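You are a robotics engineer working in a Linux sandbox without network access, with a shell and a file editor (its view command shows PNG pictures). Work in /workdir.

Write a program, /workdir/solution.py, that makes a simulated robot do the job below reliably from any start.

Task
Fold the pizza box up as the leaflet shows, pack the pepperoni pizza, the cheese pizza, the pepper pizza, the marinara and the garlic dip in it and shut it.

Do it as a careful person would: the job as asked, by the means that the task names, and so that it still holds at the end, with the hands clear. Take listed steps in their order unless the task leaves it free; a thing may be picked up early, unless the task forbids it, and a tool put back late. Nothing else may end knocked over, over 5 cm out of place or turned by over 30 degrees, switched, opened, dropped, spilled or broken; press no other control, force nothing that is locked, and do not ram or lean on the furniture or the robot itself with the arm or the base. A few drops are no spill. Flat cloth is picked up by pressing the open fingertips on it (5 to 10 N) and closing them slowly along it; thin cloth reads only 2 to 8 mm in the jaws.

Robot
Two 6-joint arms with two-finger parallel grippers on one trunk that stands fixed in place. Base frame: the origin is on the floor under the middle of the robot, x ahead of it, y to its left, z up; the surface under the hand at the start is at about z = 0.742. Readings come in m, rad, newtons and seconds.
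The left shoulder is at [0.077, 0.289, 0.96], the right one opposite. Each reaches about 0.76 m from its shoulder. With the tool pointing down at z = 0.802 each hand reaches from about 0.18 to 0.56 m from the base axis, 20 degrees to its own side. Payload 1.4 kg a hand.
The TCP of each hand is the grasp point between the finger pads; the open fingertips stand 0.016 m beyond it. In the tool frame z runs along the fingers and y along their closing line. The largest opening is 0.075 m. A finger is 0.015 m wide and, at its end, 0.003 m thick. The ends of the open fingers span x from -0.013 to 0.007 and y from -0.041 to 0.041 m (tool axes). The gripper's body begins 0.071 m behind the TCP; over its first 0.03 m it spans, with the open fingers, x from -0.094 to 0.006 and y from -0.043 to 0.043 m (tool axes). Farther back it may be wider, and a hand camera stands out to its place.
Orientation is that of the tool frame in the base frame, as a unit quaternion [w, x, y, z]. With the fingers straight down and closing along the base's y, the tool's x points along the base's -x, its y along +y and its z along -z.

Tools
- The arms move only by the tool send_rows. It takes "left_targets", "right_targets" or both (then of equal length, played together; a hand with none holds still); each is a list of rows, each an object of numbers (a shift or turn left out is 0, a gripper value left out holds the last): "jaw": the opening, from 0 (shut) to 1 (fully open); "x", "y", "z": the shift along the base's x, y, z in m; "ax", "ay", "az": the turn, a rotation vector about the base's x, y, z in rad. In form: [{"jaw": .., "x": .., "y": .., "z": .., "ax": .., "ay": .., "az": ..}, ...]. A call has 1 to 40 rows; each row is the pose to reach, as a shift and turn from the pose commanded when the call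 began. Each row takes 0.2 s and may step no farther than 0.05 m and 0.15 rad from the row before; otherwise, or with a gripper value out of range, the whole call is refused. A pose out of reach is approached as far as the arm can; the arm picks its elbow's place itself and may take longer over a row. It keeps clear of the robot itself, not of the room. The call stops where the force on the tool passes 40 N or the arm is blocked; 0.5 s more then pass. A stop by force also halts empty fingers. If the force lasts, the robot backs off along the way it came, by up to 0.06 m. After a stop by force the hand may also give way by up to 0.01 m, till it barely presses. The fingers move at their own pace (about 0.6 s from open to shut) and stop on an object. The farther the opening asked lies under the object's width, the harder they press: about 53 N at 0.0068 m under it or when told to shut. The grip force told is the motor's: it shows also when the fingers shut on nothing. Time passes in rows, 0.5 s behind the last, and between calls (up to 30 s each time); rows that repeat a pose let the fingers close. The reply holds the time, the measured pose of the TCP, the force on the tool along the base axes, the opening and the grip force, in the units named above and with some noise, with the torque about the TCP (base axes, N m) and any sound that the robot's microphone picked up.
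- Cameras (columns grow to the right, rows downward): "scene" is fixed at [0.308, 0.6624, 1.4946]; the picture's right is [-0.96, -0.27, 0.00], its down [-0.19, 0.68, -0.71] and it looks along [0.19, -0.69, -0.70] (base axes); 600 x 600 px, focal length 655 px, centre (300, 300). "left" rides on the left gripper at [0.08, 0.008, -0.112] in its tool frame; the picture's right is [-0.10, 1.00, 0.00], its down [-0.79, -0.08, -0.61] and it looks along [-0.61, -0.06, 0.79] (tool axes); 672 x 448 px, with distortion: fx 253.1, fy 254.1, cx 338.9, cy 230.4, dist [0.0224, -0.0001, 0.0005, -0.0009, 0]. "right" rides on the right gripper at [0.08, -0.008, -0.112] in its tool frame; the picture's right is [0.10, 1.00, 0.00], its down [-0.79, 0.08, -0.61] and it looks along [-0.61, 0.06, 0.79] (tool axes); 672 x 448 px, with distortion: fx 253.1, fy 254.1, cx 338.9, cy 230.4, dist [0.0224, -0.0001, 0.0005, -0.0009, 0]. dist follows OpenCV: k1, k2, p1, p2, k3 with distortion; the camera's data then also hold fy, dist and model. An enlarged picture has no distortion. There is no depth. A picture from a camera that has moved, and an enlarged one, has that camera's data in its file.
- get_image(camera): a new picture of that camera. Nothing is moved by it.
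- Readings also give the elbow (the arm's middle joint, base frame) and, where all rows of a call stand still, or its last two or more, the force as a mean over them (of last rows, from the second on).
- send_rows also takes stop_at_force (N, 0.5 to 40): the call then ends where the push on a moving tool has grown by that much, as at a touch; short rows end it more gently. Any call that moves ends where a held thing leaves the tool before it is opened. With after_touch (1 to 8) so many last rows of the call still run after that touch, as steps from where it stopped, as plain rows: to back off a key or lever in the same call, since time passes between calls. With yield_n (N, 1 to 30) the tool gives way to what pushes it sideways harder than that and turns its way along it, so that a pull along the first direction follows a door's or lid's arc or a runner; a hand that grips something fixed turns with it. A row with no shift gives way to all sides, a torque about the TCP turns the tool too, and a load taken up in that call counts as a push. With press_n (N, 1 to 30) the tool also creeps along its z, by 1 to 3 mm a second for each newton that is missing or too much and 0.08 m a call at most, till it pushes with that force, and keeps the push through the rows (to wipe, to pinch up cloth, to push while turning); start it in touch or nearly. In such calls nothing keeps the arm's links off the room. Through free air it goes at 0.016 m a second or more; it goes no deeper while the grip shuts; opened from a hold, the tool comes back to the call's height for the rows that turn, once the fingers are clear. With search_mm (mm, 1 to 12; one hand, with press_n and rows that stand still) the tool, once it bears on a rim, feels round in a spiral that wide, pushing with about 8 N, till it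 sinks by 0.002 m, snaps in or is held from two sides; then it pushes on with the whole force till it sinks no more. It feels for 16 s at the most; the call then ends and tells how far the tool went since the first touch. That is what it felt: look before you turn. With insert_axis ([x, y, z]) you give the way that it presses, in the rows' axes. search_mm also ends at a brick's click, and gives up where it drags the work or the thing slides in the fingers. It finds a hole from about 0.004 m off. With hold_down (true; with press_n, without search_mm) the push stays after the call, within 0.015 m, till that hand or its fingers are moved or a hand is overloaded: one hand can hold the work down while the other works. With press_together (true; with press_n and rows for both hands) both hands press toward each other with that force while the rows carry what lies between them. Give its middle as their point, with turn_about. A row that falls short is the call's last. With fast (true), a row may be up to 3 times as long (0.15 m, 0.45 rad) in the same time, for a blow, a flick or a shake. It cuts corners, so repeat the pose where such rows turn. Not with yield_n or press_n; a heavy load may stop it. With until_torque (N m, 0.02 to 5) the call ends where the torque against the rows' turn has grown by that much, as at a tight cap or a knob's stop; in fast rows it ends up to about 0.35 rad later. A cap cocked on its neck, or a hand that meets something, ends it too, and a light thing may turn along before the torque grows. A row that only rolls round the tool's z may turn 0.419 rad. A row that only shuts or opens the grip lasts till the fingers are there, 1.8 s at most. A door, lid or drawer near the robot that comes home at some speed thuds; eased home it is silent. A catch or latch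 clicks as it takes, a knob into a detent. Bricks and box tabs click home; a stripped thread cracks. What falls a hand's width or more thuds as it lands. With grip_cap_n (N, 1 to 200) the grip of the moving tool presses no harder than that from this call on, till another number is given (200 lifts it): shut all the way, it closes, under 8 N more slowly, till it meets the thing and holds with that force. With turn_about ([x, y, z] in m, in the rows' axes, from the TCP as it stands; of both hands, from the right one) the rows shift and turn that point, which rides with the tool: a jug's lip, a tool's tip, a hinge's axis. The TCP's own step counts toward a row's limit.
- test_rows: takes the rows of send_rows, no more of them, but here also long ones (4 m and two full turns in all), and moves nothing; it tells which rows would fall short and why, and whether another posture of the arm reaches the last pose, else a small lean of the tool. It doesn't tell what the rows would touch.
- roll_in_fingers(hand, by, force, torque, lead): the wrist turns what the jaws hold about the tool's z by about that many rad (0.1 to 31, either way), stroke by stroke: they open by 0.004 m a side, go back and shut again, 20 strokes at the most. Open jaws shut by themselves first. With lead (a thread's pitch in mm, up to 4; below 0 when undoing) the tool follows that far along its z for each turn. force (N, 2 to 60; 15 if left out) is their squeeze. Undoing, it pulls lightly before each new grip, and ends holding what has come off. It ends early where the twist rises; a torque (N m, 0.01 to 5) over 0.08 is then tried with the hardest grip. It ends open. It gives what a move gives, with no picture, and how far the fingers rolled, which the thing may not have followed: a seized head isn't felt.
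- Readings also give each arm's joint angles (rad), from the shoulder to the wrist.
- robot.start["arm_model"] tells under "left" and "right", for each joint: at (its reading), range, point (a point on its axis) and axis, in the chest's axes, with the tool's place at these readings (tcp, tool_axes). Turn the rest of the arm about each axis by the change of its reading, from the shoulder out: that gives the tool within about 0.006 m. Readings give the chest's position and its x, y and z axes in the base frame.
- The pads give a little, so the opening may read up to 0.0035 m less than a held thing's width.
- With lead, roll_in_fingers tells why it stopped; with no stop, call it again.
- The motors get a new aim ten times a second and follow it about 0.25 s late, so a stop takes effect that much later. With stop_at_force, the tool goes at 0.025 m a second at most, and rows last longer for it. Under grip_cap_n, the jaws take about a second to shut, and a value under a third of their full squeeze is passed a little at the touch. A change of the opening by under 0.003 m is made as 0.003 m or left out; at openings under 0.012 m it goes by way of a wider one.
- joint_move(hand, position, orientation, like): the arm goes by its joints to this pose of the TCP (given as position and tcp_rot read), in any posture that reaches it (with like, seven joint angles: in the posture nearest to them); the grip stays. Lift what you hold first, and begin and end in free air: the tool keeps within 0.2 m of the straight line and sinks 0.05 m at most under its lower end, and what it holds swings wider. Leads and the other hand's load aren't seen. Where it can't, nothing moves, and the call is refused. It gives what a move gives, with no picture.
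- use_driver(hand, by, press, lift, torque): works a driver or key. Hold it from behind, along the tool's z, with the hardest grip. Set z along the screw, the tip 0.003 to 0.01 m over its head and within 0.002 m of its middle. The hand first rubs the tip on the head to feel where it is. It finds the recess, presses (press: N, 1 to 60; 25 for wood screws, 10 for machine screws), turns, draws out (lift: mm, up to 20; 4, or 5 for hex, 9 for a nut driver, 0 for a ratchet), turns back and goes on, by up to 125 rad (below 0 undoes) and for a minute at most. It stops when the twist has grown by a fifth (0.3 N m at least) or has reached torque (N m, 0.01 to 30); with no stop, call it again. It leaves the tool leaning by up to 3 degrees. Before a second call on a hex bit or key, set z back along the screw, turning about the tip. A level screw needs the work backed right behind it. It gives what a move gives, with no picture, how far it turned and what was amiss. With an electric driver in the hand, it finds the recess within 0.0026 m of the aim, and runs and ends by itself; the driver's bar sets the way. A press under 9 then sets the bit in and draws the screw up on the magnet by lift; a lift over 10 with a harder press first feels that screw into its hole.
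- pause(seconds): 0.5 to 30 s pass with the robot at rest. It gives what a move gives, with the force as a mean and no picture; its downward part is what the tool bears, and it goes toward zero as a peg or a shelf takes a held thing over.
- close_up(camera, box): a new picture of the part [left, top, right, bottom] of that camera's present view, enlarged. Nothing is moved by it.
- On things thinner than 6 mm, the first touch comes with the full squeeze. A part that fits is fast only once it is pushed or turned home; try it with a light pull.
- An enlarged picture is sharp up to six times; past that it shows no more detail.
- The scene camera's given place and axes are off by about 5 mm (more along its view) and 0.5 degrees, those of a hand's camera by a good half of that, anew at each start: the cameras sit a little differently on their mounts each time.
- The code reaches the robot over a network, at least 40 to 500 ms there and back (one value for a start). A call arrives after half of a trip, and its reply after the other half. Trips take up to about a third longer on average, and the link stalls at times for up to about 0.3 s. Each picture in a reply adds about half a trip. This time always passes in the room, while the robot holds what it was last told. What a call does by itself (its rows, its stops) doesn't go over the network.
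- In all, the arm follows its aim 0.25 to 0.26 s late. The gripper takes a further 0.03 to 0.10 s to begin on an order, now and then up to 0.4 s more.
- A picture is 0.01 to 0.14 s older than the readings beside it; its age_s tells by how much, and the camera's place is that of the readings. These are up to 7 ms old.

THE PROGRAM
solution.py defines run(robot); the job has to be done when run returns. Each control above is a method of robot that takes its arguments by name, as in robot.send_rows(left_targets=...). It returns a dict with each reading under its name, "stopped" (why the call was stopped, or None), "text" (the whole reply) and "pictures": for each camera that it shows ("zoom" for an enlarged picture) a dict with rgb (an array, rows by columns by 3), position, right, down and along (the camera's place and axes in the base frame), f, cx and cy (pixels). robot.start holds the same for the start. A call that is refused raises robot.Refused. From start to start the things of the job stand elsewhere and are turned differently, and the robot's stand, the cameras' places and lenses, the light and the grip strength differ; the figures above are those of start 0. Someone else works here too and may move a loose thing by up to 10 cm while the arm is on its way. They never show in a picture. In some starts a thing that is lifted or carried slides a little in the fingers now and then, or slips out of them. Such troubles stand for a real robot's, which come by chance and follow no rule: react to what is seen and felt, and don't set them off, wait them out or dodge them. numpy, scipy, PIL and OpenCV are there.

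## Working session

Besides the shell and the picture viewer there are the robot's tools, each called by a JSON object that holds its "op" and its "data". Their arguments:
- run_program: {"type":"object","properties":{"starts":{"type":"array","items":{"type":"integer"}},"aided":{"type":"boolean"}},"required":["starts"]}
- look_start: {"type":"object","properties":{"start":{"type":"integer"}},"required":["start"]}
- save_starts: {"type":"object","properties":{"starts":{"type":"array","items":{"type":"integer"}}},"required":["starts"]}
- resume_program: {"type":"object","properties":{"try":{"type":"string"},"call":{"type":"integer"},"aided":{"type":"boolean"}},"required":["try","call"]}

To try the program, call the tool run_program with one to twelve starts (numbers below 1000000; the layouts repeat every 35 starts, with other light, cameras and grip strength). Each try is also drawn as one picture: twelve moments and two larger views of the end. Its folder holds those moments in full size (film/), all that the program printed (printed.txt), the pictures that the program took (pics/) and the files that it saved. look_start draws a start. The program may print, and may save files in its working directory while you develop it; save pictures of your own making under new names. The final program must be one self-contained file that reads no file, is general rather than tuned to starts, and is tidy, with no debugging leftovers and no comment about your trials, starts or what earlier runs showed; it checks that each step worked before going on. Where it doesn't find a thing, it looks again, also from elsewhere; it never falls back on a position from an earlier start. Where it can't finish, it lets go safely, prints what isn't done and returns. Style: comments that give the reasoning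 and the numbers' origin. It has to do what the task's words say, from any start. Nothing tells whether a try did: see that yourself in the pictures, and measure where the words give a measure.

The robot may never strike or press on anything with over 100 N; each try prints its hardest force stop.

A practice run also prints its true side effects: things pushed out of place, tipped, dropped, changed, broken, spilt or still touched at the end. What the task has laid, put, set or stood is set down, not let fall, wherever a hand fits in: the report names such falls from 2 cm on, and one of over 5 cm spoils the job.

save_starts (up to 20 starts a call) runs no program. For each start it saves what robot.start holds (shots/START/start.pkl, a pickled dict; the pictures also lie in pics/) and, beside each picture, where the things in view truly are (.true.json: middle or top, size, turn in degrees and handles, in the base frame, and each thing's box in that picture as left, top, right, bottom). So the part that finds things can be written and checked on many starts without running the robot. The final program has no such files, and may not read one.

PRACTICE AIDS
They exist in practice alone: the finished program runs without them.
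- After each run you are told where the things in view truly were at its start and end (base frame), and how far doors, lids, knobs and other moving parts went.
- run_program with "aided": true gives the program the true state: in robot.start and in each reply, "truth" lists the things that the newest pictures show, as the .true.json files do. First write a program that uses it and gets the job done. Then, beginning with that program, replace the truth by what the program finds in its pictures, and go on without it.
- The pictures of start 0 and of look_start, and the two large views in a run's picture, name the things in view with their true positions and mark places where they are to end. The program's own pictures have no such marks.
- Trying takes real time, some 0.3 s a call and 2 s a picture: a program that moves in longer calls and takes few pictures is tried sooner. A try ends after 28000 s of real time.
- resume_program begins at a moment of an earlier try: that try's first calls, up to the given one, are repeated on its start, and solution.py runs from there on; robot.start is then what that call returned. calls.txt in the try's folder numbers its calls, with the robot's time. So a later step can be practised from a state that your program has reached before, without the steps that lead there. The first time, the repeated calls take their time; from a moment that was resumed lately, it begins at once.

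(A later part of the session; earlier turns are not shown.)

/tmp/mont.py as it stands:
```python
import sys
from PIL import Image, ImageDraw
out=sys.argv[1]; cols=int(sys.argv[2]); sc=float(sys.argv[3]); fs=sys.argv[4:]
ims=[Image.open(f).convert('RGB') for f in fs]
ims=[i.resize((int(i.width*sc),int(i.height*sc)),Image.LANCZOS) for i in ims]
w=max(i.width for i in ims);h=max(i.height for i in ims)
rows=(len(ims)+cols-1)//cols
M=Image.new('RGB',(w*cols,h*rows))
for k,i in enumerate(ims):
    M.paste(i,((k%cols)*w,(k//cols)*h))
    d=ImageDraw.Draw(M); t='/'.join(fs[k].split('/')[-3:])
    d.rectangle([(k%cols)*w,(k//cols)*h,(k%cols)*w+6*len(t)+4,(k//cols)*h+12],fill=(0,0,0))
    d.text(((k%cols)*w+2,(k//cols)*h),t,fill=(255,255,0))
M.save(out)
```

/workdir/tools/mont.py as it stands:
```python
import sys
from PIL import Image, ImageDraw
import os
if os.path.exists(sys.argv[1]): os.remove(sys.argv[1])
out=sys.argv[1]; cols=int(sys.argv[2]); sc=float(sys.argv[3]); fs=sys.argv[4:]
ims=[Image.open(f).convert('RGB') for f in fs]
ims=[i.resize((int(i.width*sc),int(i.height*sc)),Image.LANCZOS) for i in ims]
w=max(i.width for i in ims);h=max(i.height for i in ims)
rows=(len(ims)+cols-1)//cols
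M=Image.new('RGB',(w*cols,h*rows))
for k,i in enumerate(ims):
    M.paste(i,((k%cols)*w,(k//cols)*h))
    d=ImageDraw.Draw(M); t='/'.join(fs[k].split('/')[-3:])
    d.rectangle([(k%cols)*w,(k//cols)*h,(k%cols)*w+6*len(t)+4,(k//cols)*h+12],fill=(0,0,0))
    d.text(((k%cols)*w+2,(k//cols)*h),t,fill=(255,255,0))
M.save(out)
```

```bash
cd /workdir && python3 tools/mont.py /tmp/m.png 2 1.0 runs/083_start35/snap_689.jpg runs/083_start50/snap_638.jpg runs/083_start35/snap_719.jpg runs/083_start50/snap_662.jpg; for d in runs/083_start*; do echo -n "$d: "; grep -h "held\|^chose.*\(pack\|rake\)_path" $d/log.txt | sed -e 's/  */ /g' | awk '/^chose/{printf "| %s %s %s%s%s ", substr($2,1,1), substr($4,1,4), $5","$6",",$7,""} /^#/{for(i=1;i<=NF;i++) if($i=="gap") printf "%s ", $(i+1)}'; echo; done | cut -c1-260
```

```text
runs/083_start35: | r pack (180,15,0) 38.1/2.9 | l pack (0,35,0) 37.1/0.9 | l rake (90,22,-90 | r pack (180,15,0) 36.7/1.5 | r pack (0,15,0) 36.7/1.5 | l rake (90,38,-90 | l pack (0,25,0) 36.7/4.7 | r pack (40,15,0) 43.7/5.8 | r pack (40,8,0) 44.1/6.2 
runs/083_start36: | r pack (180,25,0) 36.0/4.7 | l pack (0,35,0) 37.7/2.7 | l pack (0,35,0) 36.2/4.4 | l pack (0,15,0) 44.2/7.2 | l pack (0,15,0) 44.2/7.7 
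runs/083_start39: | r pack (180,25,0) 37.8/2.4 | l pack (0,35,0) | r pack (180,25,0) 37.8/2.1 | l pack (0,35,0) 37.8/2.7 | r pack (100,15,0) | r pack (100,15,0) 44.1/4.3 | r pack (40,8,0) 44.1/6.3 
runs/083_start42: | l pack (0,35,0) | l pack (0,35,12) | l pack (0,35,12) | l pack (0,35,12) 37.8/2.0 | l rake (90,22,90 | l pack (0,25,0) 37.8/2.1 | l rake (90,45,90 | l pack (0,25,0) 37.6/3.2 | l pack (0,15,0) 43.9/5.8 | l pack (0,8,0) 44.3/6.8 
runs/083_start44: | l pack (0,15,-12) 36.1/6.6 | l pack (180,8,0) | l pack (0,15,0) 37.2/4.5 | l rake (90,22,90 | l pack (0,15,0) 36.7/5.3 | l pack (0,15,0) 44.2/7.1 | l pack (0,15,0) 44.0/6.8 
runs/083_start47: | l pack (0,8,0) 36.0/4.9 | l pack (180,8,0) 37.7/2.5 | l pack (0,25,0) 37.7/2.6 | l pack (0,15,0) 43.9/6.6 | l pack (0,8,0) 44.1/7.1 
runs/083_start48: | l pack (0,25,0) 37.7/3.0 | l pack (0,15,0) 37.0/3.8 | l rake (90,30,90 | l pack (0,15,0) 37.1/3.0 | l pack (0,15,0) 44.1/6.9 | l pack (0,15,0) 44.2/9.3 
runs/083_start50: | r pack (180,35,0) 36.0/4.2 | l pack (0,35,0) 37.7/0.8 | l rake (90,22,-90 | l pack (0,35,0) 36.0/2.2 | l rake (90,38,-90 | l pack (0,35,0) 36.7/3.3 | r pack (140,15,0) 43.5/6.3 | l pack (0,15,0) 43.9/5.8 
runs/083_start51: | l pack (0,25,0) 38.0/3.1 | l pack (0,25,0) 38.0/3.1 | l rake (90,30,90 | l pack (0,15,0) 37.3/3.9 | l pack (0,15,0) 43.9/6.3 | l pack (0,15,0) 44.4/3.4 
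runs/083_start52: | l pack (0,15,0) 37.8/2.8 | l pack (0,35,0) 36.7/3.9 | l rake (90,30,90 | l pack (0,25,0) 36.7/2.9 | l pack (0,8,0) 44.1/5.8 | l pack (0,15,0) 44.4/2.7 
runs/083_start53: | r pack (180,15,0) 37.8/3.4 | l pack (0,35,0) 37.0/4.5 | l rake (90,38,-90 | l rake (90,22,-90 | r pack (180,15,0) 38.1/2.3 | r pack (40,15,0) 43.8/6.4 | r pack (40,15,0) 44.0/5.4 
runs/083_start54: | l pack (0,15,0) 37.6/3.3 | l pack (180,8,0) 36.3/4.6 | l pack (180,8,0) 36.7/3.9 | l pack (0,15,0) 44.1/5.6 | l pack (0,15,0) 44.1/6.8 
```

View /tmp/m.png

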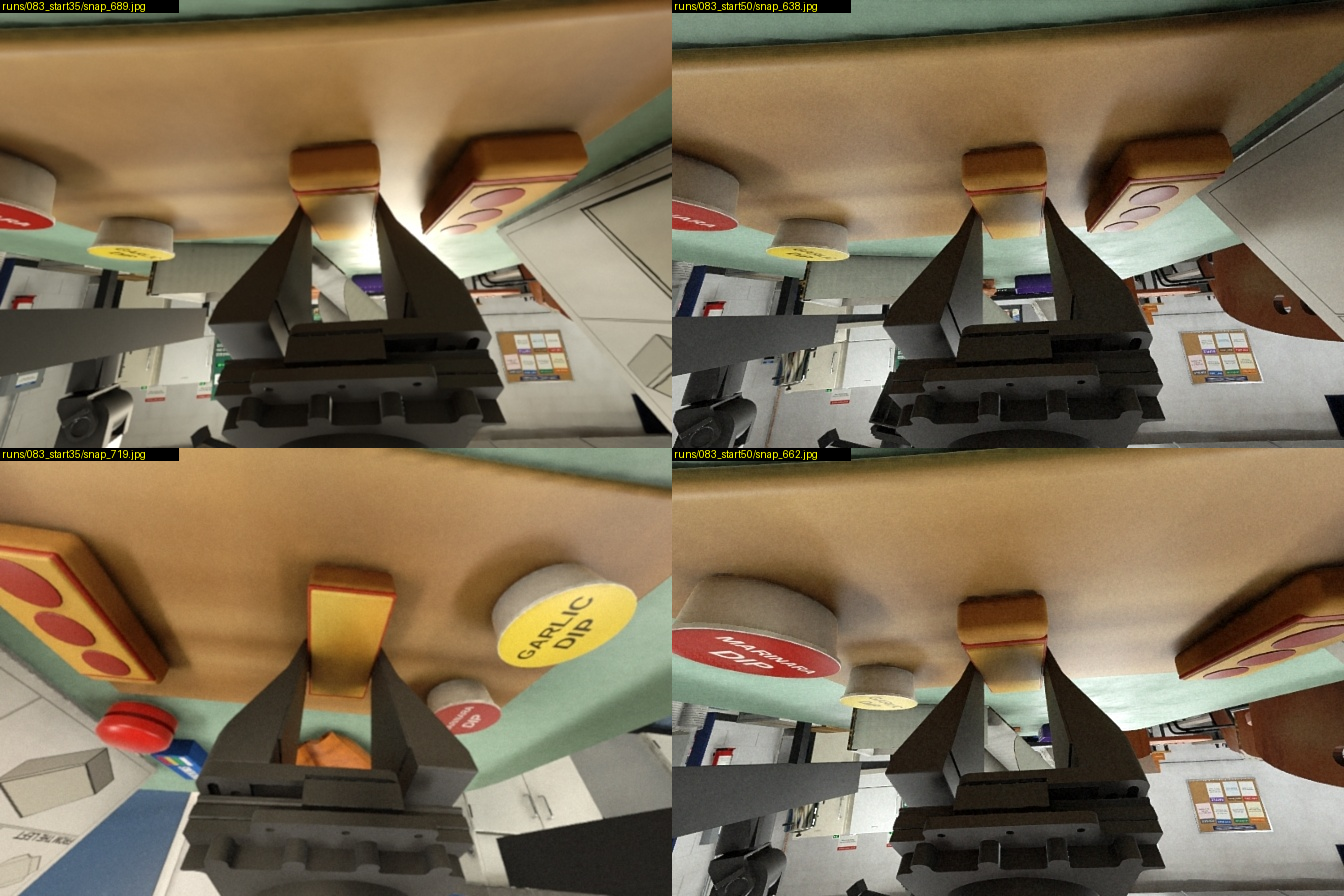

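```bash
cd /workdir && grep -A1 "left the tool" runs/0[78]*/log.txt | grep " held " | sed -e 's/  */ /g' | cut -c1-200; echo; for d in runs/07[5-9]* runs/08[0-2]*; do n=$(grep -c " held " $d/log.txt 2>/dev/null); [ "$n" != "0" ] && [ -n "$n" ] && { echo -n "$d: "; grep -h " held " $d/log.txt | sed -e 's/  */ /g' | awk '/^#/{for(i=1;i<=NF;i++) if($i=="gap") printf "%s ", $(i+1)}'; echo; }; done | cut -c1-150; grep -n "def move" -A62 src/08_motion.py
```

```text
runs/072_start2/log.txt: TEXT stopped in row 2 (left hand): the held thing left the tool; the commanded pose is now the measured one
runs/077_start1/log.txt: TEXT stopped in row 4 (right hand): the held thing left the tool; the commanded pose is now the measured one
runs/077_start1/log.txt-#656 held r tip [ 49.4 269. 12.5] err [-1.3 -1.9 -3.7] rot [-0.5 0.3 -0.1] F [ 0.6 0.1 -0.7] gap 37.5/2.8 
runs/077_start1/log.txt: TEXT stopped in row 3 (left hand): the held thing left the tool; the commanded pose is now the measured one
runs/077_start1/log.txt-#681 held l tip [131.7 271.2 15.8] err [ 1.7 -2.3 2.3] rot [-0.5 -0.4 -0.1] F [-0.9 0.8 0.7] gap 36.1/4.2 
runs/077_start10/log.txt: TEXT stopped in row 4 (right hand): the held thing left the tool; the commanded pose is now the measured one
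runs/077_start10/log.txt-#601 held r tip [ 73.1 251.2 12.4] err [-0.5 -1.4 -3.4] rot [-0.1 0.4 -0. ] F [0.2 0.4 1. ] gap 37.2/4.4 
runs/077_start10/log.txt: TEXT stopped in row 2 (left hand): the held thing left the tool; the commanded pose is now the measured one
runs/077_start10/log.txt-#657 held l tip [169.6 250.1 13.9] err [-0.3 0.1 1.2] rot [ 0. -0.2 -0. ] F [-1.4 0.5 0.4] gap 36.7/5.1 
runs/077_start11/log.txt: TEXT stopped in row 4 (left hand): the held thing left the tool; the commanded pose is now the measured one
runs/077_start11/log.txt-#652 held l tip [176.7 261.8 12.2] err [ 0.1 -0.4 -0.7] rot [ 0. 0.1 -0.2] F [ 0.2 -0.4 0.1] gap 36.7/5.5 
runs/077_start11/log.txt: TEXT stopped in row 4 (left hand): the held thing left the tool; the commanded pose is now the measured one
runs/077_start11/log.txt-#689 held l tip [ 97.9 292.8 12.9] err [-3.1 -0.4 -3.5] rot [0. 0.4 0. ] F [-2.1 -0.3 0.2] gap 37.0/5.2 
runs/077_start12/log.txt: TEXT stopped in row 4 (left hand): the held thing left the tool; the commanded pose is now the measured one
runs/077_start12/log.txt-#718 held l tip [110.5 253.7 12.5] err [-0.5 -0.8 0. ] rot [-0.1 0.2 -0.2] F [ 0.9 0.2 -1.2] gap 37.7/2.9 
runs/077_start12/log.txt: TEXT stopped in row 3 (left hand): the held thing left the tool; the commanded pose is now the measured one
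runs/077_start12/log.txt-#741 held l tip [187.3 263.5 11.9] err [-0.9 0.5 -0.5] rot [-0. 0.2 0.1] F [-1.5 0.6 0. ] gap 37.4/3.2 
runs/077_start12/log.txt: TEXT stopped in row 7 (left hand): the held thing left the tool; the commanded pose is now the measured one
runs/077_start14/log.txt: TEXT stopped in row 4 (right hand): the held thing left the tool; the commanded pose is now the measured one
runs/077_start14/log.txt-#606 held r tip [134.8 251.5 16.4] err [-1.9 -0.1 1.3] rot [ 0.1 -0.1 0. ] F [-2.6 -1.3 -0.9] gap 37.5/3.5 
runs/077_start14/log.txt: TEXT stopped in row 3 (left hand): the held thing left the tool; the commanded pose is now the measured one
runs/077_start14/log.txt-#659 held l tip [100.7 319.3 12.5] err [-2.4 -1.2 -2.9] rot [-0.1 0.4 -0.2] F [-0.4 0.7 -1.5] gap 36.9/4.1 
runs/077_start2/log.txt: TEXT stopped in row 3 (right hand): the held thing left the tool; the commanded pose is now the measured one
runs/077_start2/log.txt-#667 held r tip [-40.1 238.4 19.8] err [-1.3 1.3 4.1] rot [0.3 0.1 0.1] F [ 0.1 -0.6 0.8] gap 37.4/2.5 
runs/077_start2/log.txt: TEXT stopped in row 4 (left hand): the held thing left the tool; the commanded pose is now the measured one
runs/077_start2/log.txt-#688 held l tip [ 30.4 271.8 15.3] err [0.2 0. 0.9] rot [-0.1 0.1 -0.2] F [-2.1 1.2 -0.7] gap 37.4/3.6 
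runs/077_start2/log.txt: TEXT stopped in row 3 (left hand): the held thing left the tool; the commanded pose is now the measured one
runs/077_start2/log.txt-#729 held l tip [ 69.5 288.9 18.5] err [0.9 0.8 5. ] rot [-0.1 -0.1 0.2] F [-2.1 0.1 1. ] gap 36.5/3.5 
runs/077_start3/log.txt: TEXT stopped in row 4 (left hand): the held thing left the tool; the commanded pose is now the measured one
runs/077_start3/log.txt-#625 held l tip [125.2 258.7 12.5] err [-1.7 1. -1.1] rot [0.1 0.1 0.1] F [-0.7 0.2 -0.6] gap 37.7/3.6 
runs/077_start3/log.txt: TEXT stopped in row 16 (left hand): the held thing left the tool; the commanded pose is now the measured one
runs/077_start3/log.txt: TEXT stopped in row 2 (left hand): the held thing left the tool; the commanded pose is now the measured one
runs/077_start3/log.txt: TEXT stopped in row 2 (left hand): the held thing left the tool; the commanded pose is now the measured one
runs/077_start3/log.txt: TEXT stopped in row 2 (left hand): the held thing left the tool; the commanded pose is now the measured one
runs/077_start3/log.txt: TEXT stopped in row 7 (left hand): the held thing left the tool; the commanded pose is now the measured one
runs/077_start3/log.txt: TEXT stopped in row 2 (left hand): the held thing left the tool; the commanded pose is now the measured one
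runs/077_start3/log.txt: TEXT stopped in row 3 (left hand): the held thing left the tool; the commanded pose is now the measured one
runs/077_start3/log.txt: TEXT stopped in row 2 (left hand): the held thing left the tool; the commanded pose is now the measured one
runs/077_start3/log.txt: TEXT stopped in row 3 (left hand): the held thing left the tool; the commanded pose is now the measured one
runs/077_start3/log.txt-#653 held l tip [205. 252.6 13.7] err [ 0.2 0.9 -0.1] rot [ 0.1 0.2 -0.2] F [-2. 0.5 0.2] gap 36.9/4.2 
runs/077_start3/log.txt: TEXT stopped in row 3 (left hand): the held thing left the tool; the commanded pose is now the measured one
runs/077_start3/log.txt-#684 held l tip [230.5 258.3 17.4] err [ 3.1 -0.3 2.1] rot [-0.5 -0.7 -0.1] F [ 0.1 -0.4 0.1] gap 37.7/3.2 
runs/077_start4/log.txt: TEXT stopped in row 4 (right hand): the held thing left the tool; the commanded pose is now the measured one
runs/077_start4/log.txt-#633 held r tip [122.7 268.4 18.4] err [0.8 0.4 2.7] rot [ 0.3 -0.3 -0.1] F [-1.1 -0.4 0.8] gap 38.5/3.0 
runs/077_start4/log.txt: TEXT stopped in row 3 (left hand): the held thing left the tool; the commanded pose is now the measured one
runs/077_start4/log.txt-#696 held l tip [ 45.1 301.4 14.2] err [-1.8 0.6 -0.9] rot [-0.1 0.4 0.1] F [-1.6 0.1 -0.3] gap 37.1/4.8 
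runs/077_start5/log.txt: TEXT stopped in row 3 (left hand): the held thing left the tool; the commanded pose is now the measured one
runs/077_start5/log.txt-#612 held l tip [120.9 326.7 19.6] err [ 1.2 -0.9 2.5] rot [-0.2 -0.1 0. ] F [2.1 0.7 1.5] gap 36.5/5.2 
runs/077_start5/log.txt: TEXT stopped in row 3 (left hand): the held thing left the tool; the commanded pose is now the measured one
runs/077_start5/log.txt-#652 held l tip [102.2 315.4 12.7] err [-0.7 -1.5 -2.8] rot [-0.1 0.4 -0.2] F [ 0. -1.3 0.3] gap 37.0/5.0 
runs/077_start6/log.txt: TEXT stopped in row 4 (left hand): the held thing left the tool; the commanded pose is now the measured one
runs/077_start6/log.txt: TEXT stopped in row 5 (left hand): the held thing left the tool; the commanded pose is now the measured one
runs/077_start6/log.txt-#689 held l tip [ 4.3 274.6 15.9] err [0. 0. 0.] rot [0. 0. 0.] F [ 1.5 -1.4 1.4] gap 37.8/2.7 
runs/077_start6/log.txt: TEXT stopped in row 4 (left hand): the held thing left the tool; the commanded pose is now the measured one
runs/077_start6/log.txt: TEXT stopped in row 3 (left hand): the held thing left the tool; the commanded pose is now the measured one
runs/077_start6/log.txt-#711 held l tip [ 78.7 267.4 12.6] err [-1.2 0.4 -0.7] rot [0. 0.3 0.1] F [-2.5 0.2 0.8] gap 36.5/4.0 
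runs/077_start6/log.txt: TEXT stopped in row 2 (left hand): the held thing left the tool; the commanded pose is now the measured one
runs/077_start6/log.txt-#732 held l tip [150.9 283.7 12.8] err [-2.3 0.8 -1.3] rot [0.2 0.4 0.3] F [-1.1 0.2 -0.8] gap 36.8/3.5 
runs/077_start9/log.txt: TEXT stopped in row 4 (left hand): the held thing left the tool; the commanded pose is now the measured one
runs/077_start9/log.txt-#688 held l tip [ 15.2 295.9 12.1] err [-1.5 0.5 -3.2] rot [-0. 0.2 0. ] F [ 2.2 -0.4 -0.9] gap 37.4/4.8 
runs/083_start35/log.txt: TEXT stopped in row 4 (left hand): the held thing left the tool; the commanded pose is now the measured one
runs/083_start35/log.txt-#688 held l tip [ 69.2 245.3 14.1] err [-0.4 0.8 -0.4] rot [-0.1 0.4 0.3] F [2.8 0.2 0.4] gap 37.1/0.9 
runs/083_start35/log.txt: TEXT stopped in row 3 (left hand): the held thing left the tool; the commanded pose is now the measured one
runs/083_start35/log.txt-#800 held l tip [ 51.2 244.3 14.4] err [-0.2 0.8 -0.7] rot [-0.2 0.3 0.1] F [-2.4 0.3 0.4] gap 36.7/4.7 
runs/083_start36/log.txt: TEXT stopped in row 3 (right hand): the held thing left the tool; the commanded pose is now the measured one
runs/083_start36/log.txt-#633 held r tip [ 44.4 273.5 15. ] err [ 0.3 -2.1 -0.2] rot [-0.3 0.1 -0.3] F [-1.2 -0.5 0.1] gap 36.0/4.7 
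runs/083_start36/log.txt: TEXT stopped in row 3 (left hand): the held thing left the tool; the commanded pose is now the measured one
runs/083_start36/log.txt-#675 held l tip [200.6 285.4 13.2] err [-1.8 -1.7 -3.2] rot [-0.2 0.4 -0.1] F [ 0.4 -0.1 -0.4] gap 36.2/4.4 
runs/083_start42/log.txt: TEXT stopped in row 5 (left hand): the held thing left the tool; the commanded pose is now the measured one
runs/083_start42/log.txt-#624 held l tip [109.4 231.9 14.2] err [-0.4 -0.5 0.8] rot [-0. -0. 0.2] F [-0.8 0.4 1. ] gap 37.8/2.0 
runs/083_start42/log.txt: TEXT stopped in row 5 (left hand): the held thing left the tool; the commanded pose is now the measured one
runs/083_start42/log.txt-#661 held l tip [126.8 256.6 12.3] err [-2.3 -0.2 -1.3] rot [-0.1 0.3 -0.2] F [-2. 0.7 -0.4] gap 37.8/2.1 
runs/083_start42/log.txt: TEXT stopped in row 13 (left hand): the held thing left the tool; the commanded pose is now the measured one
runs/083_start42/log.txt: TEXT stopped in row 4 (left hand): the held thing left the tool; the commanded pose is now the measured one
runs/083_start42/log.txt-#691 held l tip [122.5 265.3 12.7] err [-1.9 0.9 -2.3] rot [0.1 0.2 0.1] F [-1.9 1.1 -0.4] gap 37.6/3.2 
runs/083_start44/log.txt: TEXT stopped in row 4 (left hand): the held thing left the tool; the commanded pose is now the measured one
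runs/083_start44/log.txt-#615 held l tip [129. 257.3 12.7] err [-0.1 1.6 0. ] rot [0.2 0.4 0.1] F [-2.5 -0.1 -0.3] gap 36.1/6.6 
runs/083_start44/log.txt: TEXT stopped in row 2 (left hand): the held thing left the tool; the commanded pose is now the measured one
runs/083_start44/log.txt-#643 held l tip [155.2 303.1 11.8] err [-0.5 0.4 -1.2] rot [-0.2 0.2 0.2] F [ 1.4 -0.7 0.3] gap 37.2/4.5 
runs/083_start44/log.txt: TEXT stopped in row 3 (left hand): the held thing left the tool; the commanded pose is now the measured one
runs/083_start44/log.txt-#674 held l tip [204.2 281.9 14.4] err [-2.4 1.2 -0.5] rot [ 0.1 0.6 -0. ] F [-1.5 1.2 -0.4] gap 36.7/5.3 
runs/083_start47/log.txt: TEXT stopped in row 3 (left hand): the held thing left the tool; the commanded pose is now the measured one
runs/083_start47/log.txt-#665 held l tip [113.8 253.5 12.3] err [-0.5 1.3 0.2] rot [0. 0.1 0.2] F [-0.4 0.5 0. ] gap 36.0/4.9 
runs/083_start48/log.txt: TEXT stopped in row 4 (left hand): the held thing left the tool; the commanded pose is now the measured one
runs/083_start48/log.txt-#673 held l tip [ 23. 296.6 18.9] err [1.4 1.3 5.1] rot [ 0.2 -0.7 0. ] F [-1.4 0.1 0.8] gap 37.0/3.8 
runs/083_start48/log.txt: TEXT stopped in row 4 (left hand): the held thing left the tool; the commanded pose is now the measured one
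runs/083_start48/log.txt-#702 held l tip [ 13.5 289.5 12.7] err [-0.8 0.9 -2. ] rot [-0.1 0.2 0. ] F [ 2.5 -0.4 0.6] gap 37.1/3.0 
runs/083_start50/log.txt: TEXT stopped in row 3 (right hand): the held thing left the tool; the commanded pose is now the measured one
runs/083_start50/log.txt-#613 held r tip [ 2. 287.9 18.2] err [1.9 0.5 2.3] rot [ 0.4 -0.3 -0.3] F [-1.6 -0.4 1.7] gap 36.0/4.2 
runs/083_start50/log.txt: TEXT stopped in row 3 (left hand): the held thing left the tool; the commanded pose is now the measured one
runs/083_start50/log.txt-#637 held l tip [ 75.5 320.5 16.5] err [ 0.4 -0.6 2.3] rot [ 0. -0.3 -0.2] F [-2.3 -0.1 -0.2] gap 37.7/0.8 
runs/083_start50/log.txt: TEXT stopped in row 2 (left hand): the held thing left the tool; the commanded pose is now the measured one
runs/083_start50/log.txt-#690 held l tip [ 71.7 320.6 14.5] err [-0.9 0.6 -1.4] rot [ 0.1 -0.1 0.1] F [-0.4 -0.1 -0.1] gap 36.7/3.3 
runs/083_start51/log.txt: TEXT stopped in row 3 (left hand): the held thing left the tool; the commanded pose is now the measured one
runs/083_start51/log.txt-#690 held l tip [ 88.7 265.9 11.2] err [-1.9 1.1 -2.8] rot [-0. 0.4 -0. ] F [2.2 0.1 0.4] gap 37.3/3.9 
runs/083_start51/log.txt: TEXT stopped in row 6 (left hand): the held thing left the tool; the commanded pose is now the measured one
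runs/083_start51/log.txt: TEXT stopped in row 3 (left hand): the held thing left the tool; the commanded pose is now the measured one
runs/083_start51/log.txt: TEXT stopped in row 4 (left hand): the held thing left the tool; the commanded pose is now the measured one
runs/083_start52/log.txt: TEXT stopped in row 4 (left hand): the held thing left the tool; the commanded pose is now the measured one
runs/083_start52/log.txt: TEXT stopped in row 3 (left hand): the held thing left the tool; the commanded pose is now the measured one
runs/083_start52/log.txt: TEXT stopped in row 4 (left hand): the held thing left the tool; the commanded pose is now the measured one
runs/083_start52/log.txt-#731 held l tip [ 43.7 297.2 19.8] err [-0.4 -0.7 -0.3] rot [ 0. -0. -0.2] F [-1.1 0.3 -0.2] gap 36.7/3.9 
runs/083_start52/log.txt: TEXT stopped in row 3 (left hand): the held thing left the tool; the commanded pose is now the measured one
runs/083_start52/log.txt-#765 held l tip [ 27.4 276.9 19.1] err [-0.7 -0.2 2.5] rot [ 0. -0. 0.5] F [-3.1 0. 0.8] gap 36.7/2.9 
runs/083_start53/log.txt: TEXT stopped in row 4 (left hand): the held thing left the tool; the commanded pose is now the measured one
runs/083_start53/log.txt-#677 held l tip [ -4.7 267.9 13.2] err [-1.6 1. -2.5] rot [0.1 0.4 0.2] F [ 1.3 -0.9 -0.3] gap 37.0/4.5 
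runs/083_start54/log.txt: TEXT stopped in row 3 (left hand): the held thing left the tool; the commanded pose is now the measured one
runs/083_start54/log.txt-#607 held l tip [138.5 266.9 13.2] err [-1.3 1. -0.2] rot [0. 0.3 0.2] F [-1.7 -0.3 -0.6] gap 37.6/3.3 
runs/083_start54/log.txt: TEXT stopped in row 3 (left hand): the held thing left the tool; the commanded pose is now the measured one
runs/083_start54/log.txt-#628 held l tip [210.3 264.3 12.9] err [-2.1 -0.5 -0.2] rot [ 0.1 0.2 -0. ] F [-2.4 0.2 -0.3] gap 36.3/4.6 
runs/083_start54/log.txt: TEXT stopped in row 3 (left hand): the held thing left the tool; the commanded pose is now the measured one
runs/083_start54/log.txt-#650 held l tip [283.2 262.9 13.2] err [ 0.8 0.3 -1.2] rot [ 0.1 0.1 -0.2] F [0.6 0.3 0.3] gap 36.7/3.9 

runs/075_start10: 36.9/5 38.2/3 38.4/3 44.2/6 
runs/076_start0: 38.0/3 37.0/5 38.2/4 
runs/076_start18: 38.6/3 38.3/3 38.6/3 43.8/7 44.1/7 
runs/076_start19: 38.3/3 35.7/6 36.5/5 43.5/6 44.2/6 
runs/076_start7: 37.6/3 35.3/6 35.5/5 44.3/8 44.3/5 
runs/077_start1: 37.5/2.8 36.1/4.2 36.8/2.8 44.2/8.4 44.2/7.4 
runs/077_start10: 37.2/4.4 37.9/3.4 36.7/5.1 43.9/6.4 44.2/6.3 
runs/077_start11: 37.9/4.0 36.7/5.5 37.0/5.2 43.9/6.3 43.9/6.7 
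runs/077_start12: 37.7/2.9 37.4/3.2 37.7/3.1 43.9/7.2 43.9/7.4 
runs/077_start14: 37.5/3.5 37.8/3.1 36.9/4.1 44.1/7.4 44.4/4.5 
runs/077_start2: 37.4/2.5 37.4/3.6 36.5/3.5 43.9/6.3 43.9/7.5 
runs/077_start3: 37.7/3.6 36.9/4.2 37.7/3.2 44.2/7.8 44.2/6.8 
runs/077_start4: 38.5/3.0 37.8/3.1 37.1/4.8 43.6/3.5 44.3/6.4 
runs/077_start5: 37.7/3.9 36.5/5.2 37.0/5.0 43.5/8.4 44.0/6.9 
runs/077_start6: 37.8/2.7 36.5/4.0 36.8/3.5 44.2/7.0 44.2/6.8 
runs/077_start8: 37.8/3.5 38.0/3.3 38.2/3.3 44.0/4.6 44.6/2.7 
runs/077_start9: 38.1/3.0 37.8/3.2 37.4/4.8 43.8/6.4 44.4/3.7 
258:    def move(self, hand, steps, speed=120, rest=0, **options):
259-        """Take a hand through a list of steps at about this speed (mm/s), then rest so many rows."""
260-        arm, fine, self.last_moved = self.arms[hand], [], hand
261-        for first, last in zip([arm.aimed(), *steps], steps):
262-            count = rows_between(first, last, speed)
263-            fine += [blend(first, last, (row + 1) / count) for row in range(count)]
264-        fine += fine[-1:] * rest
265-        if min(arm.chain.room(self.belief.joints_for(hand, step.tool)) for step in fine) < -3:
266-            raise Trouble(f"a path is out of the {hand} arm's reach")
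267-        while fine:
268-            rows, commands = arm.rows(fine[:40])
269-            reply = self.call("send_rows", **{hand + "_targets": rows}, **options)
270-            done = len(rows)
271-            barred = re.search(r"row (\d+): the arm would meet.*?short by ([\d.]+) m", reply["text"])
272-            if reply["stopped"]:
273-                arm.take_over()
274-                row = re.search(r"row (\d+)", reply["stopped"])
275-                # Card that turns between the jaws lets them close, which the robot takes for a loss.
276-                if not (row and "left the tool" in reply["stopped"]):
277-                    raise Trouble(reply["stopped"])
278-                done = max(1, int(row[1]))
279-            elif barred:    # the robot keeps clear of itself, and ends the call there
280-                done = int(barred[1])
281-                way = np.linalg.norm((commands[done] - commands[done - 1])[:3, 3])
282-                arm.command = between(commands[done], commands[done - 1], min(1000 * float(barred[2]) / max(way, 1), 1))
283-            elif f"row {done}:" in reply["text"]:
284-                arm.amend(1)
285-            fine = fine[done:]
286-
287-    def settle(self, hand, steps, speed=60):
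288-        """Go to each of these steps in free air as exactly as the joints' friction allows."""
289-        arm = self.arms[hand]
290-        for step in steps:
291-            self.move(hand, [step], speed, rest=1)
292-            for _ in range(4):
293-                askew = rotvec(step.tool[:3, :3] @ self.belief.tool(hand)[:3, :3].T)
294-                if np.linalg.norm(arm.lag()) < 2.5 and np.linalg.norm(askew) < np.radians(0.7):
295-                    break
296-                arm.amend(0.6)
297-                self.move(hand, [step], rest=1)
298-
299-    def work(self, hand, steps, stride=6, most=12, **options):
300-        """Go through steps against an unknown resistance, adding the push that the lag calls for."""
301-        arm, extra = self.arms[hand], np.zeros(6)
302-        for first, last in zip([arm.aimed(), *steps], steps):
303-            count = int(np.ceil(np.linalg.norm(last.tool[:3, 3] - first.tool[:3, 3]) / stride + 0.1))
304-            for row in range(count):
305-                step = blend(first, last, (row + 1) / count)
306-                for _ in range(3):
307-                    self.move(hand, [step._replace(push=step.push + extra)], speed=50, **options)
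308-                    extra[:3] += 0.7 * arm.push_for(arm.lag())
309-                    extra *= most / max(np.linalg.norm(extra), most)
310-                    if np.linalg.norm(arm.lag()) < 4:
311-                        break
312-            show(self,hand,f'work {arm.step.push[:3]}')    # DEV
313-
314-    def go(self, hand, goal):
315-        """Take a hand through free air, along its joints, leaning the arm back as far as is needed."""
316-        arm, belief = self.arms[hand], self.belief
317-        first, last = (arm.chain.within(joints, 0.03, 27) for joints in (arm.joints, belief.joints_for(hand, goal.tool)))
318-
319-        def way(lift, spread):
320-            swerve = np.radians([-spread, -lift, 0, 0, 0, 0])
```

```bash
cd /workdir; sed -n 704,724p runs/083_start35/calls.txt | tr '\n' ';'; echo; sed -n 1,257p src/08_motion.py
```

```text
704 2478.7 s get_image;705 2486.1 s send_rows;706 2492.3 s send_rows;707 2493.7 s send_rows;708 2494.7 s send_rows;709 2495.7 s send_rows;710 2496.7 s send_rows;711 2497.7 s send_rows;712 2497.8 s get_image;713 2499.8 s send_rows;714 2500.8 s send_rows;715 2501.8 s send_rows;716 2502.8 s send_rows;717 2504.2 s send_rows;718 2508.0 s send_rows;719 2508.1 s get_image;720 2515.4 s send_rows;721 2517.0 s send_rows;722 2519.2 s send_rows;723 2520.0 s send_rows;724 2524.8 s send_rows;
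# ---------------------------------------------------------------------------------------------
# Moving. The joints are springs with friction, so the command has to lead the wanted path by
# the friction's dead band, and a push is made by leading it farther still.
# ---------------------------------------------------------------------------------------------

OPEN = 75.0
DOWN = np.diag([-1.0, 1.0, -1.0])    # fingers down, closing along y, camera toward the robot
DEAD_BAND = np.radians([0.26, 0.62, 0.56, 0.37, 0.3, 0.41])    # lag of each joint in free moves
STIFFNESS = np.array([80.0, 80, 80, 10, 10, 10])               # N m per rad
LONGEST_LEAD = np.radians(21)    # a joint that lags by 30 degrees counts as blocked
OTHER = {"left": "right", "right": "left"}
# Spots of the blank where one hand may pin it to the table while the other one works.
ON_BASE = mirrored([(-25, 35), (5, 30), (20, 35), (30, 35), (28, 18)])
ANYWHERE = mirrored([(-150, 70), (-105, 75), (0, 30), (105, 70), (170, 105), (235, 105)])

# One pose on a path: the tool's true pose, the opening, the fingertips' push (N) and twist (N m),
# whether the jaws squeeze what holds them that far apart, the crease angles that differ by then,
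# and the corners of what is carried, in the tool frame.
NO_PUSH = np.zeros(6)
Step = namedtuple("Step", "tool gap push squeeze folds load", defaults=[NO_PUSH, False, {}, np.zeros((0, 3))])


def fingers_at(frame, point, rotation=np.eye(3), gap=0.0, push=(0, 0, 0), **more):
    """The step that has the middle of the fingertips at a point of a frame, turned from straight down."""
    return Step(frame @ pose(point, rotation @ DOWN) @ pose(-TIP), gap, np.r_[frame[:3, :3] @ push, 0, 0, 0], **more)


def leaning(bearing, lean):
    """The turn that swings the fingertips from straight down toward a bearing."""
    return rz(bearing) @ ry(-lean) @ rz(-bearing)


def drawn_back(step, distance):
    return step._replace(tool=step.tool @ pose((0, 0, -distance)), push=NO_PUSH)


def raised(step, height):
    return step._replace(tool=pose((0, 0, height)) @ step.tool, push=NO_PUSH)


def bearing_on(step, point, force):
    """The step with a push and twist that amount to this force at a point of what is held."""
    return step._replace(push=np.r_[force, np.cross(point - apply(step.tool, TIP), force) / 1000])


def blend(first, last, share):
    return last._replace(tool=between(first.tool, last.tool, share), gap=first.gap + share * (last.gap - first.gap),
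                         push=first.push + share * (last.push - first.push))


def rows_between(first, last, speed):
    """How many rows of 0.2 s it takes; a radian counts as 200 mm and a newton as 2 mm."""
    way = max(np.linalg.norm(last.tool[:3, 3] - first.tool[:3, 3]), abs(last.gap - first.gap) / 2,
              200 * np.linalg.norm(rotvec(last.tool[:3, :3] @ first.tool[:3, :3].T)),
              2 * np.linalg.norm(last.push - first.push))
    return max(1, int(np.ceil(way / min(0.2 * speed, 28))))


def lead_for(chain, joints, push):
    """By how much the joints have to be commanded ahead to push so."""
    tool, points, axes = chain.forward(joints)
    lead = (np.cross(axes, apply(tool, TIP) - points) @ push[:3] / 1000 + axes @ push[3:]) / STIFFNESS
    return lead / max(1, np.abs(lead).max() / LONGEST_LEAD)


class Trouble(Exception):
    """A step of the job didn't work."""


class Arm:
    """Turns paths of the true tool into the rows of one hand."""

    def __init__(self, hand, belief):
        self.hand, self.belief, self.chain = hand, belief, belief.chains[hand]
        self.step = Step(belief.tool(hand), belief.gap(hand))
        self.take_over()

    def take_over(self):
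        """Go on from where the arm is."""
        self.command = read_pose(self.belief.reading, self.hand)
        self.joints = self.belief.joints(self.hand)
        self.heading = np.zeros(6)    # from -1 to 1: the way that each joint last went
        self.step = self.step._replace(tool=self.belief.tool(self.hand), push=NO_PUSH)

    def aimed(self):
        """The present step, with the tool where the newest calibration puts it."""
        return self.step._replace(tool=self.belief.tool_at(self.hand, self.joints), folds={})

    def advance(self, step):
        """The pose to command for the next step."""
        joints = self.belief.joints_for(self.hand, step.tool)
        self.heading = np.clip(self.heading + (joints - self.joints) / np.radians(0.15), -1, 1)
        self.joints, self.step = joints, step
        lead = self.heading * DEAD_BAND + lead_for(self.chain, joints, step.push)
        return self.chain.forward(self.chain.within(joints + lead))[0]

    def error(self):
        """From the joints to where they should be."""
        return self.joints - self.belief.joints(self.hand)

    def amend(self, share):
        """The robot doesn't tell its command, and changes it where a row falls short: infer it from the error."""
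        self.command = self.chain.forward(self.chain.solve(self.command) - share * self.error())[0]

    def lag(self):
        """From the fingertips to where they should be."""
        return apply(self.step.tool, TIP) - apply(self.belief.tool(self.hand), TIP)

    def push_for(self, shift):
        """The push that bends the arm by this much at the fingertips."""
        tool, points, axes = self.chain.forward(self.joints)
        levers = np.cross(axes, apply(tool, TIP) - points)
        return np.linalg.solve(levers.T / STIFFNESS @ levers / 1000 + 0.5 * np.eye(3), shift)

    def rows(self, steps):
        """The rows for these steps, and the commands from before the first to after the last."""
        origin, rows, commands = self.command, [], [self.command]
        for step in steps:
            target = self.advance(step)
            size = max(np.linalg.norm(target[:3, 3] - self.command[:3, 3]) / 49,    # a row's limits
                       np.linalg.norm(rotvec(target[:3, :3] @ self.command[:3, :3].T)) / 0.148)
            self.command = between(self.command, target, 1 / max(size, 1))
            values = np.r_[(self.command[:3, 3] - origin[:3, 3]) / 1000, rotvec(self.command[:3, :3] @ origin[:3, :3].T),
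                           0 if step.squeeze else np.clip(step.gap / OPEN, 0, 1)]
            rows.append(dict(zip(("x", "y", "z", "ax", "ay", "az", "jaw"), values.tolist())))
            commands.append(self.command)
        return rows, commands


class Planner:
    """Rates the paths of one hand by the room that they leave."""

    # The robot refuses to bring a hand nearer to its trunk than this.
    TRUNK = staticmethod(distance_to([(np.eye(4), block((-200, -450, 0), (168, 450, 868)))]
                                     + [(pose((60, y, 0)), block((-85, -85, 0), (85, 85, 1020))) for y in (300, -300)]))

    def __init__(self, cell, hand, touching=(), other_joints=(None,)):
        self.belief, self.hand, self.chain = cell.belief, hand, cell.belief.chains[hand]
        self.other = distance_to([part for joints in other_joints for part in self.belief.arm_solids(OTHER[hand], joints)])
        self.clutter = distance_to(cell.clutter(any(name in FOOD for name in touching)))
        self.things = cell.tall_things() + [(place, solid(FOOD[name].corners)) for name, place in cell.food.items() if name not in touching]
        self.things += [(self.belief.box, block((-200, -200, 0), (300, 200, 215)))] * cell.lost    # its lid may stand anywhere
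        self.apart = np.array([name not in touching for name in PANELS])
        self.boxes, self.postures = {}, {}

    def joints(self, step):
        key = step.tool.tobytes()
        if key not in self.postures:
            self.postures[key] = self.belief.joints_for(self.hand, step.tool)
        return self.postures[key]

    def card(self, folds):
        """The distance to the panels and other things that are not to be touched, and the points of the panels' edges."""
        key = tuple((name, np.asarray(value).tobytes()) for name, value in folds.items())
        if key not in self.boxes:
            solids = itertools.compress(zip(self.belief.panels(folds).values(), PANEL_SOLIDS), self.apart)
            self.boxes[key] = distance_to([*solids, *self.things]), self.belief.edges(folds)[self.apart[EDGE_PANEL]]
        return self.boxes[key]

    def cost(self, step, wanted=5.0):
        """0 where there is room on all sides; it grows with the square of what is lacking."""
        joints = self.joints(step)
        local = hand_points(step.gap)
        points = apply(step.tool, local)
        _, _, elbow, wrist, motor, _ = self.chain.forward(joints)[1]
        links = np.r_[np.linspace(elbow, wrist, 6), [motor]]
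        robot = min(self.TRUNK(points), self.TRUNK(links) - 45, self.other(points) - 15, self.other(links) - 60)
        if np.linalg.norm(step.push) > 8:    # the robot goes by the commanded pose
            commanded = self.chain.forward(joints + lead_for(self.chain, joints, step.push))[0]
            robot = min(robot, max(self.TRUNK(apply(commanded, local)), 0.5))
        to_panels, edges = self.card(step.folds)
        card = min(to_panels(np.r_[points, apply(step.tool, step.load)]), to_panels(links) - 38, distance_to(hand_solids(step.tool, step.gap))(edges))
        table = points[local[:, 2] < -10, 2].min() - self.belief["box"][2]
        shortfalls = (wanted - card, wanted - table, (15 - robot) / 5, 3 * (2 - robot), (wanted - self.clutter(points)) / 4)
        return np.sum(np.maximum(shortfalls, 0) ** 2)

    def rating(self, dislike, make, wanted, gather):
        """Ever sharper lower bounds of a path's cost: the joints' room comes first, as it is quickly told."""
        steps, room, worst = sum(make(), []), np.inf, 0
        for step in (steps[0], *steps[:0:-1]):
            room = min(room, self.chain.room(self.joints(step)))
            cost = dislike + max(8 - room, 0) ** 2 / 4 if room > 1.5 else np.inf
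            yield cost
        for step in steps:
            worst = gather((worst, self.cost(step, wanted)))
            yield cost + worst

    def best(self, options, wanted=5.0, gather=max, limit=np.inf):
        """Of (dislike, function that makes a path's parts), the least sum of dislike and cost, and that function."""
        queue = sorted((dislike, number, make, self.rating(dislike, make, wanted, gather))
                       for number, (dislike, make) in enumerate(options))
        while queue and queue[0][0] < limit:
            bound, number, make, rating = heapq.heappop(queue)
            higher = next((cost for cost in rating if cost > bound), None)
            if higher is None:
                return bound, make
            heapq.heappush(queue, (higher, number, make, rating))
        return np.inf, None


def nearer_hand(point):
    return "left" if point[1] > -40 else "right"


def just(*parts):
    """The function that makes a path of these parts."""
    return lambda: parts


class Cell:
    """The robot with what it knows of the table."""

    TABLE_GUESS = 742.0    # from the task; the true height is found by the cameras
    TOO_TIGHT = 100.0      # the cost of a path that cuts 5 mm into the card

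    def __init__(self, robot):
        self.robot = robot
        self.belief = Belief(robot.start, {hand: Chain(robot.start, hand) for hand in HANDS})
        self.belief.state[self.belief.part["box"][:3]] = 380, 0, self.TABLE_GUESS    # the middle of the arms' reach
        self.arms = {hand: Arm(hand, self.belief) for hand in HANDS}
        self.scene = View("scene", robot.start["pictures"]["scene"])
        self.clicks, self.last_moved, self.lost = 0, None, False
        self.lane = None    # the blank's first pose: the strip of table along it is known to be clear
        self.farthest = None    # the greatest x and y at which food has been seen
        self.loose, self.packed = {}, {}    # where food last lay outside the box, and where it lies in the box's frame

    def clutter(self, among_food):
        """Beside the lane lie other things, none taller than the box's walls."""
        sides = ((165, -5 if among_food else 30), (-655, 50))
        return [(self.lane, block((-300, y, -50), (500, y + 500, height))) for y, height in sides]

    def tall_things(self):
        """The leaflet may stand right behind the food, leaning back, and other things to the left of it."""
        if self.farthest is None:
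            return []
        corner = pose((*self.farthest, self.belief["box"][2]))
        return [(corner @ pose((55, 0, 0), ry(20)), block((0, -150, -20), (300, 400, 350))),
                *((corner, block((-600, left, -20), (100, 500, height))) for left, height in ((55, 38), (145, 75)))]

    @property
    def food(self):
        return {**self.loose, **{name: self.belief.box @ place for name, place in self.packed.items()}}

    def put_food(self, name, place):
        inside = inverse(self.belief.box) @ place
        if np.all(np.abs(inside[:3, 3]) < (HALF_X, HALF_Y, 30)):
            self.packed[name] = inside
        else:
            self.loose[name] = place
            self.packed.pop(name, None)
            self.farthest = place[:2, 3] if self.farthest is None else np.maximum(self.farthest, place[:2, 3] - 4)

    def call(self, control, **arguments):
        reply = self.belief.reading = getattr(self.robot, control)(**arguments)
        self.clicks += " ".join(re.findall(r"heard:.*", reply["text"])).count("click")
        return reply
```

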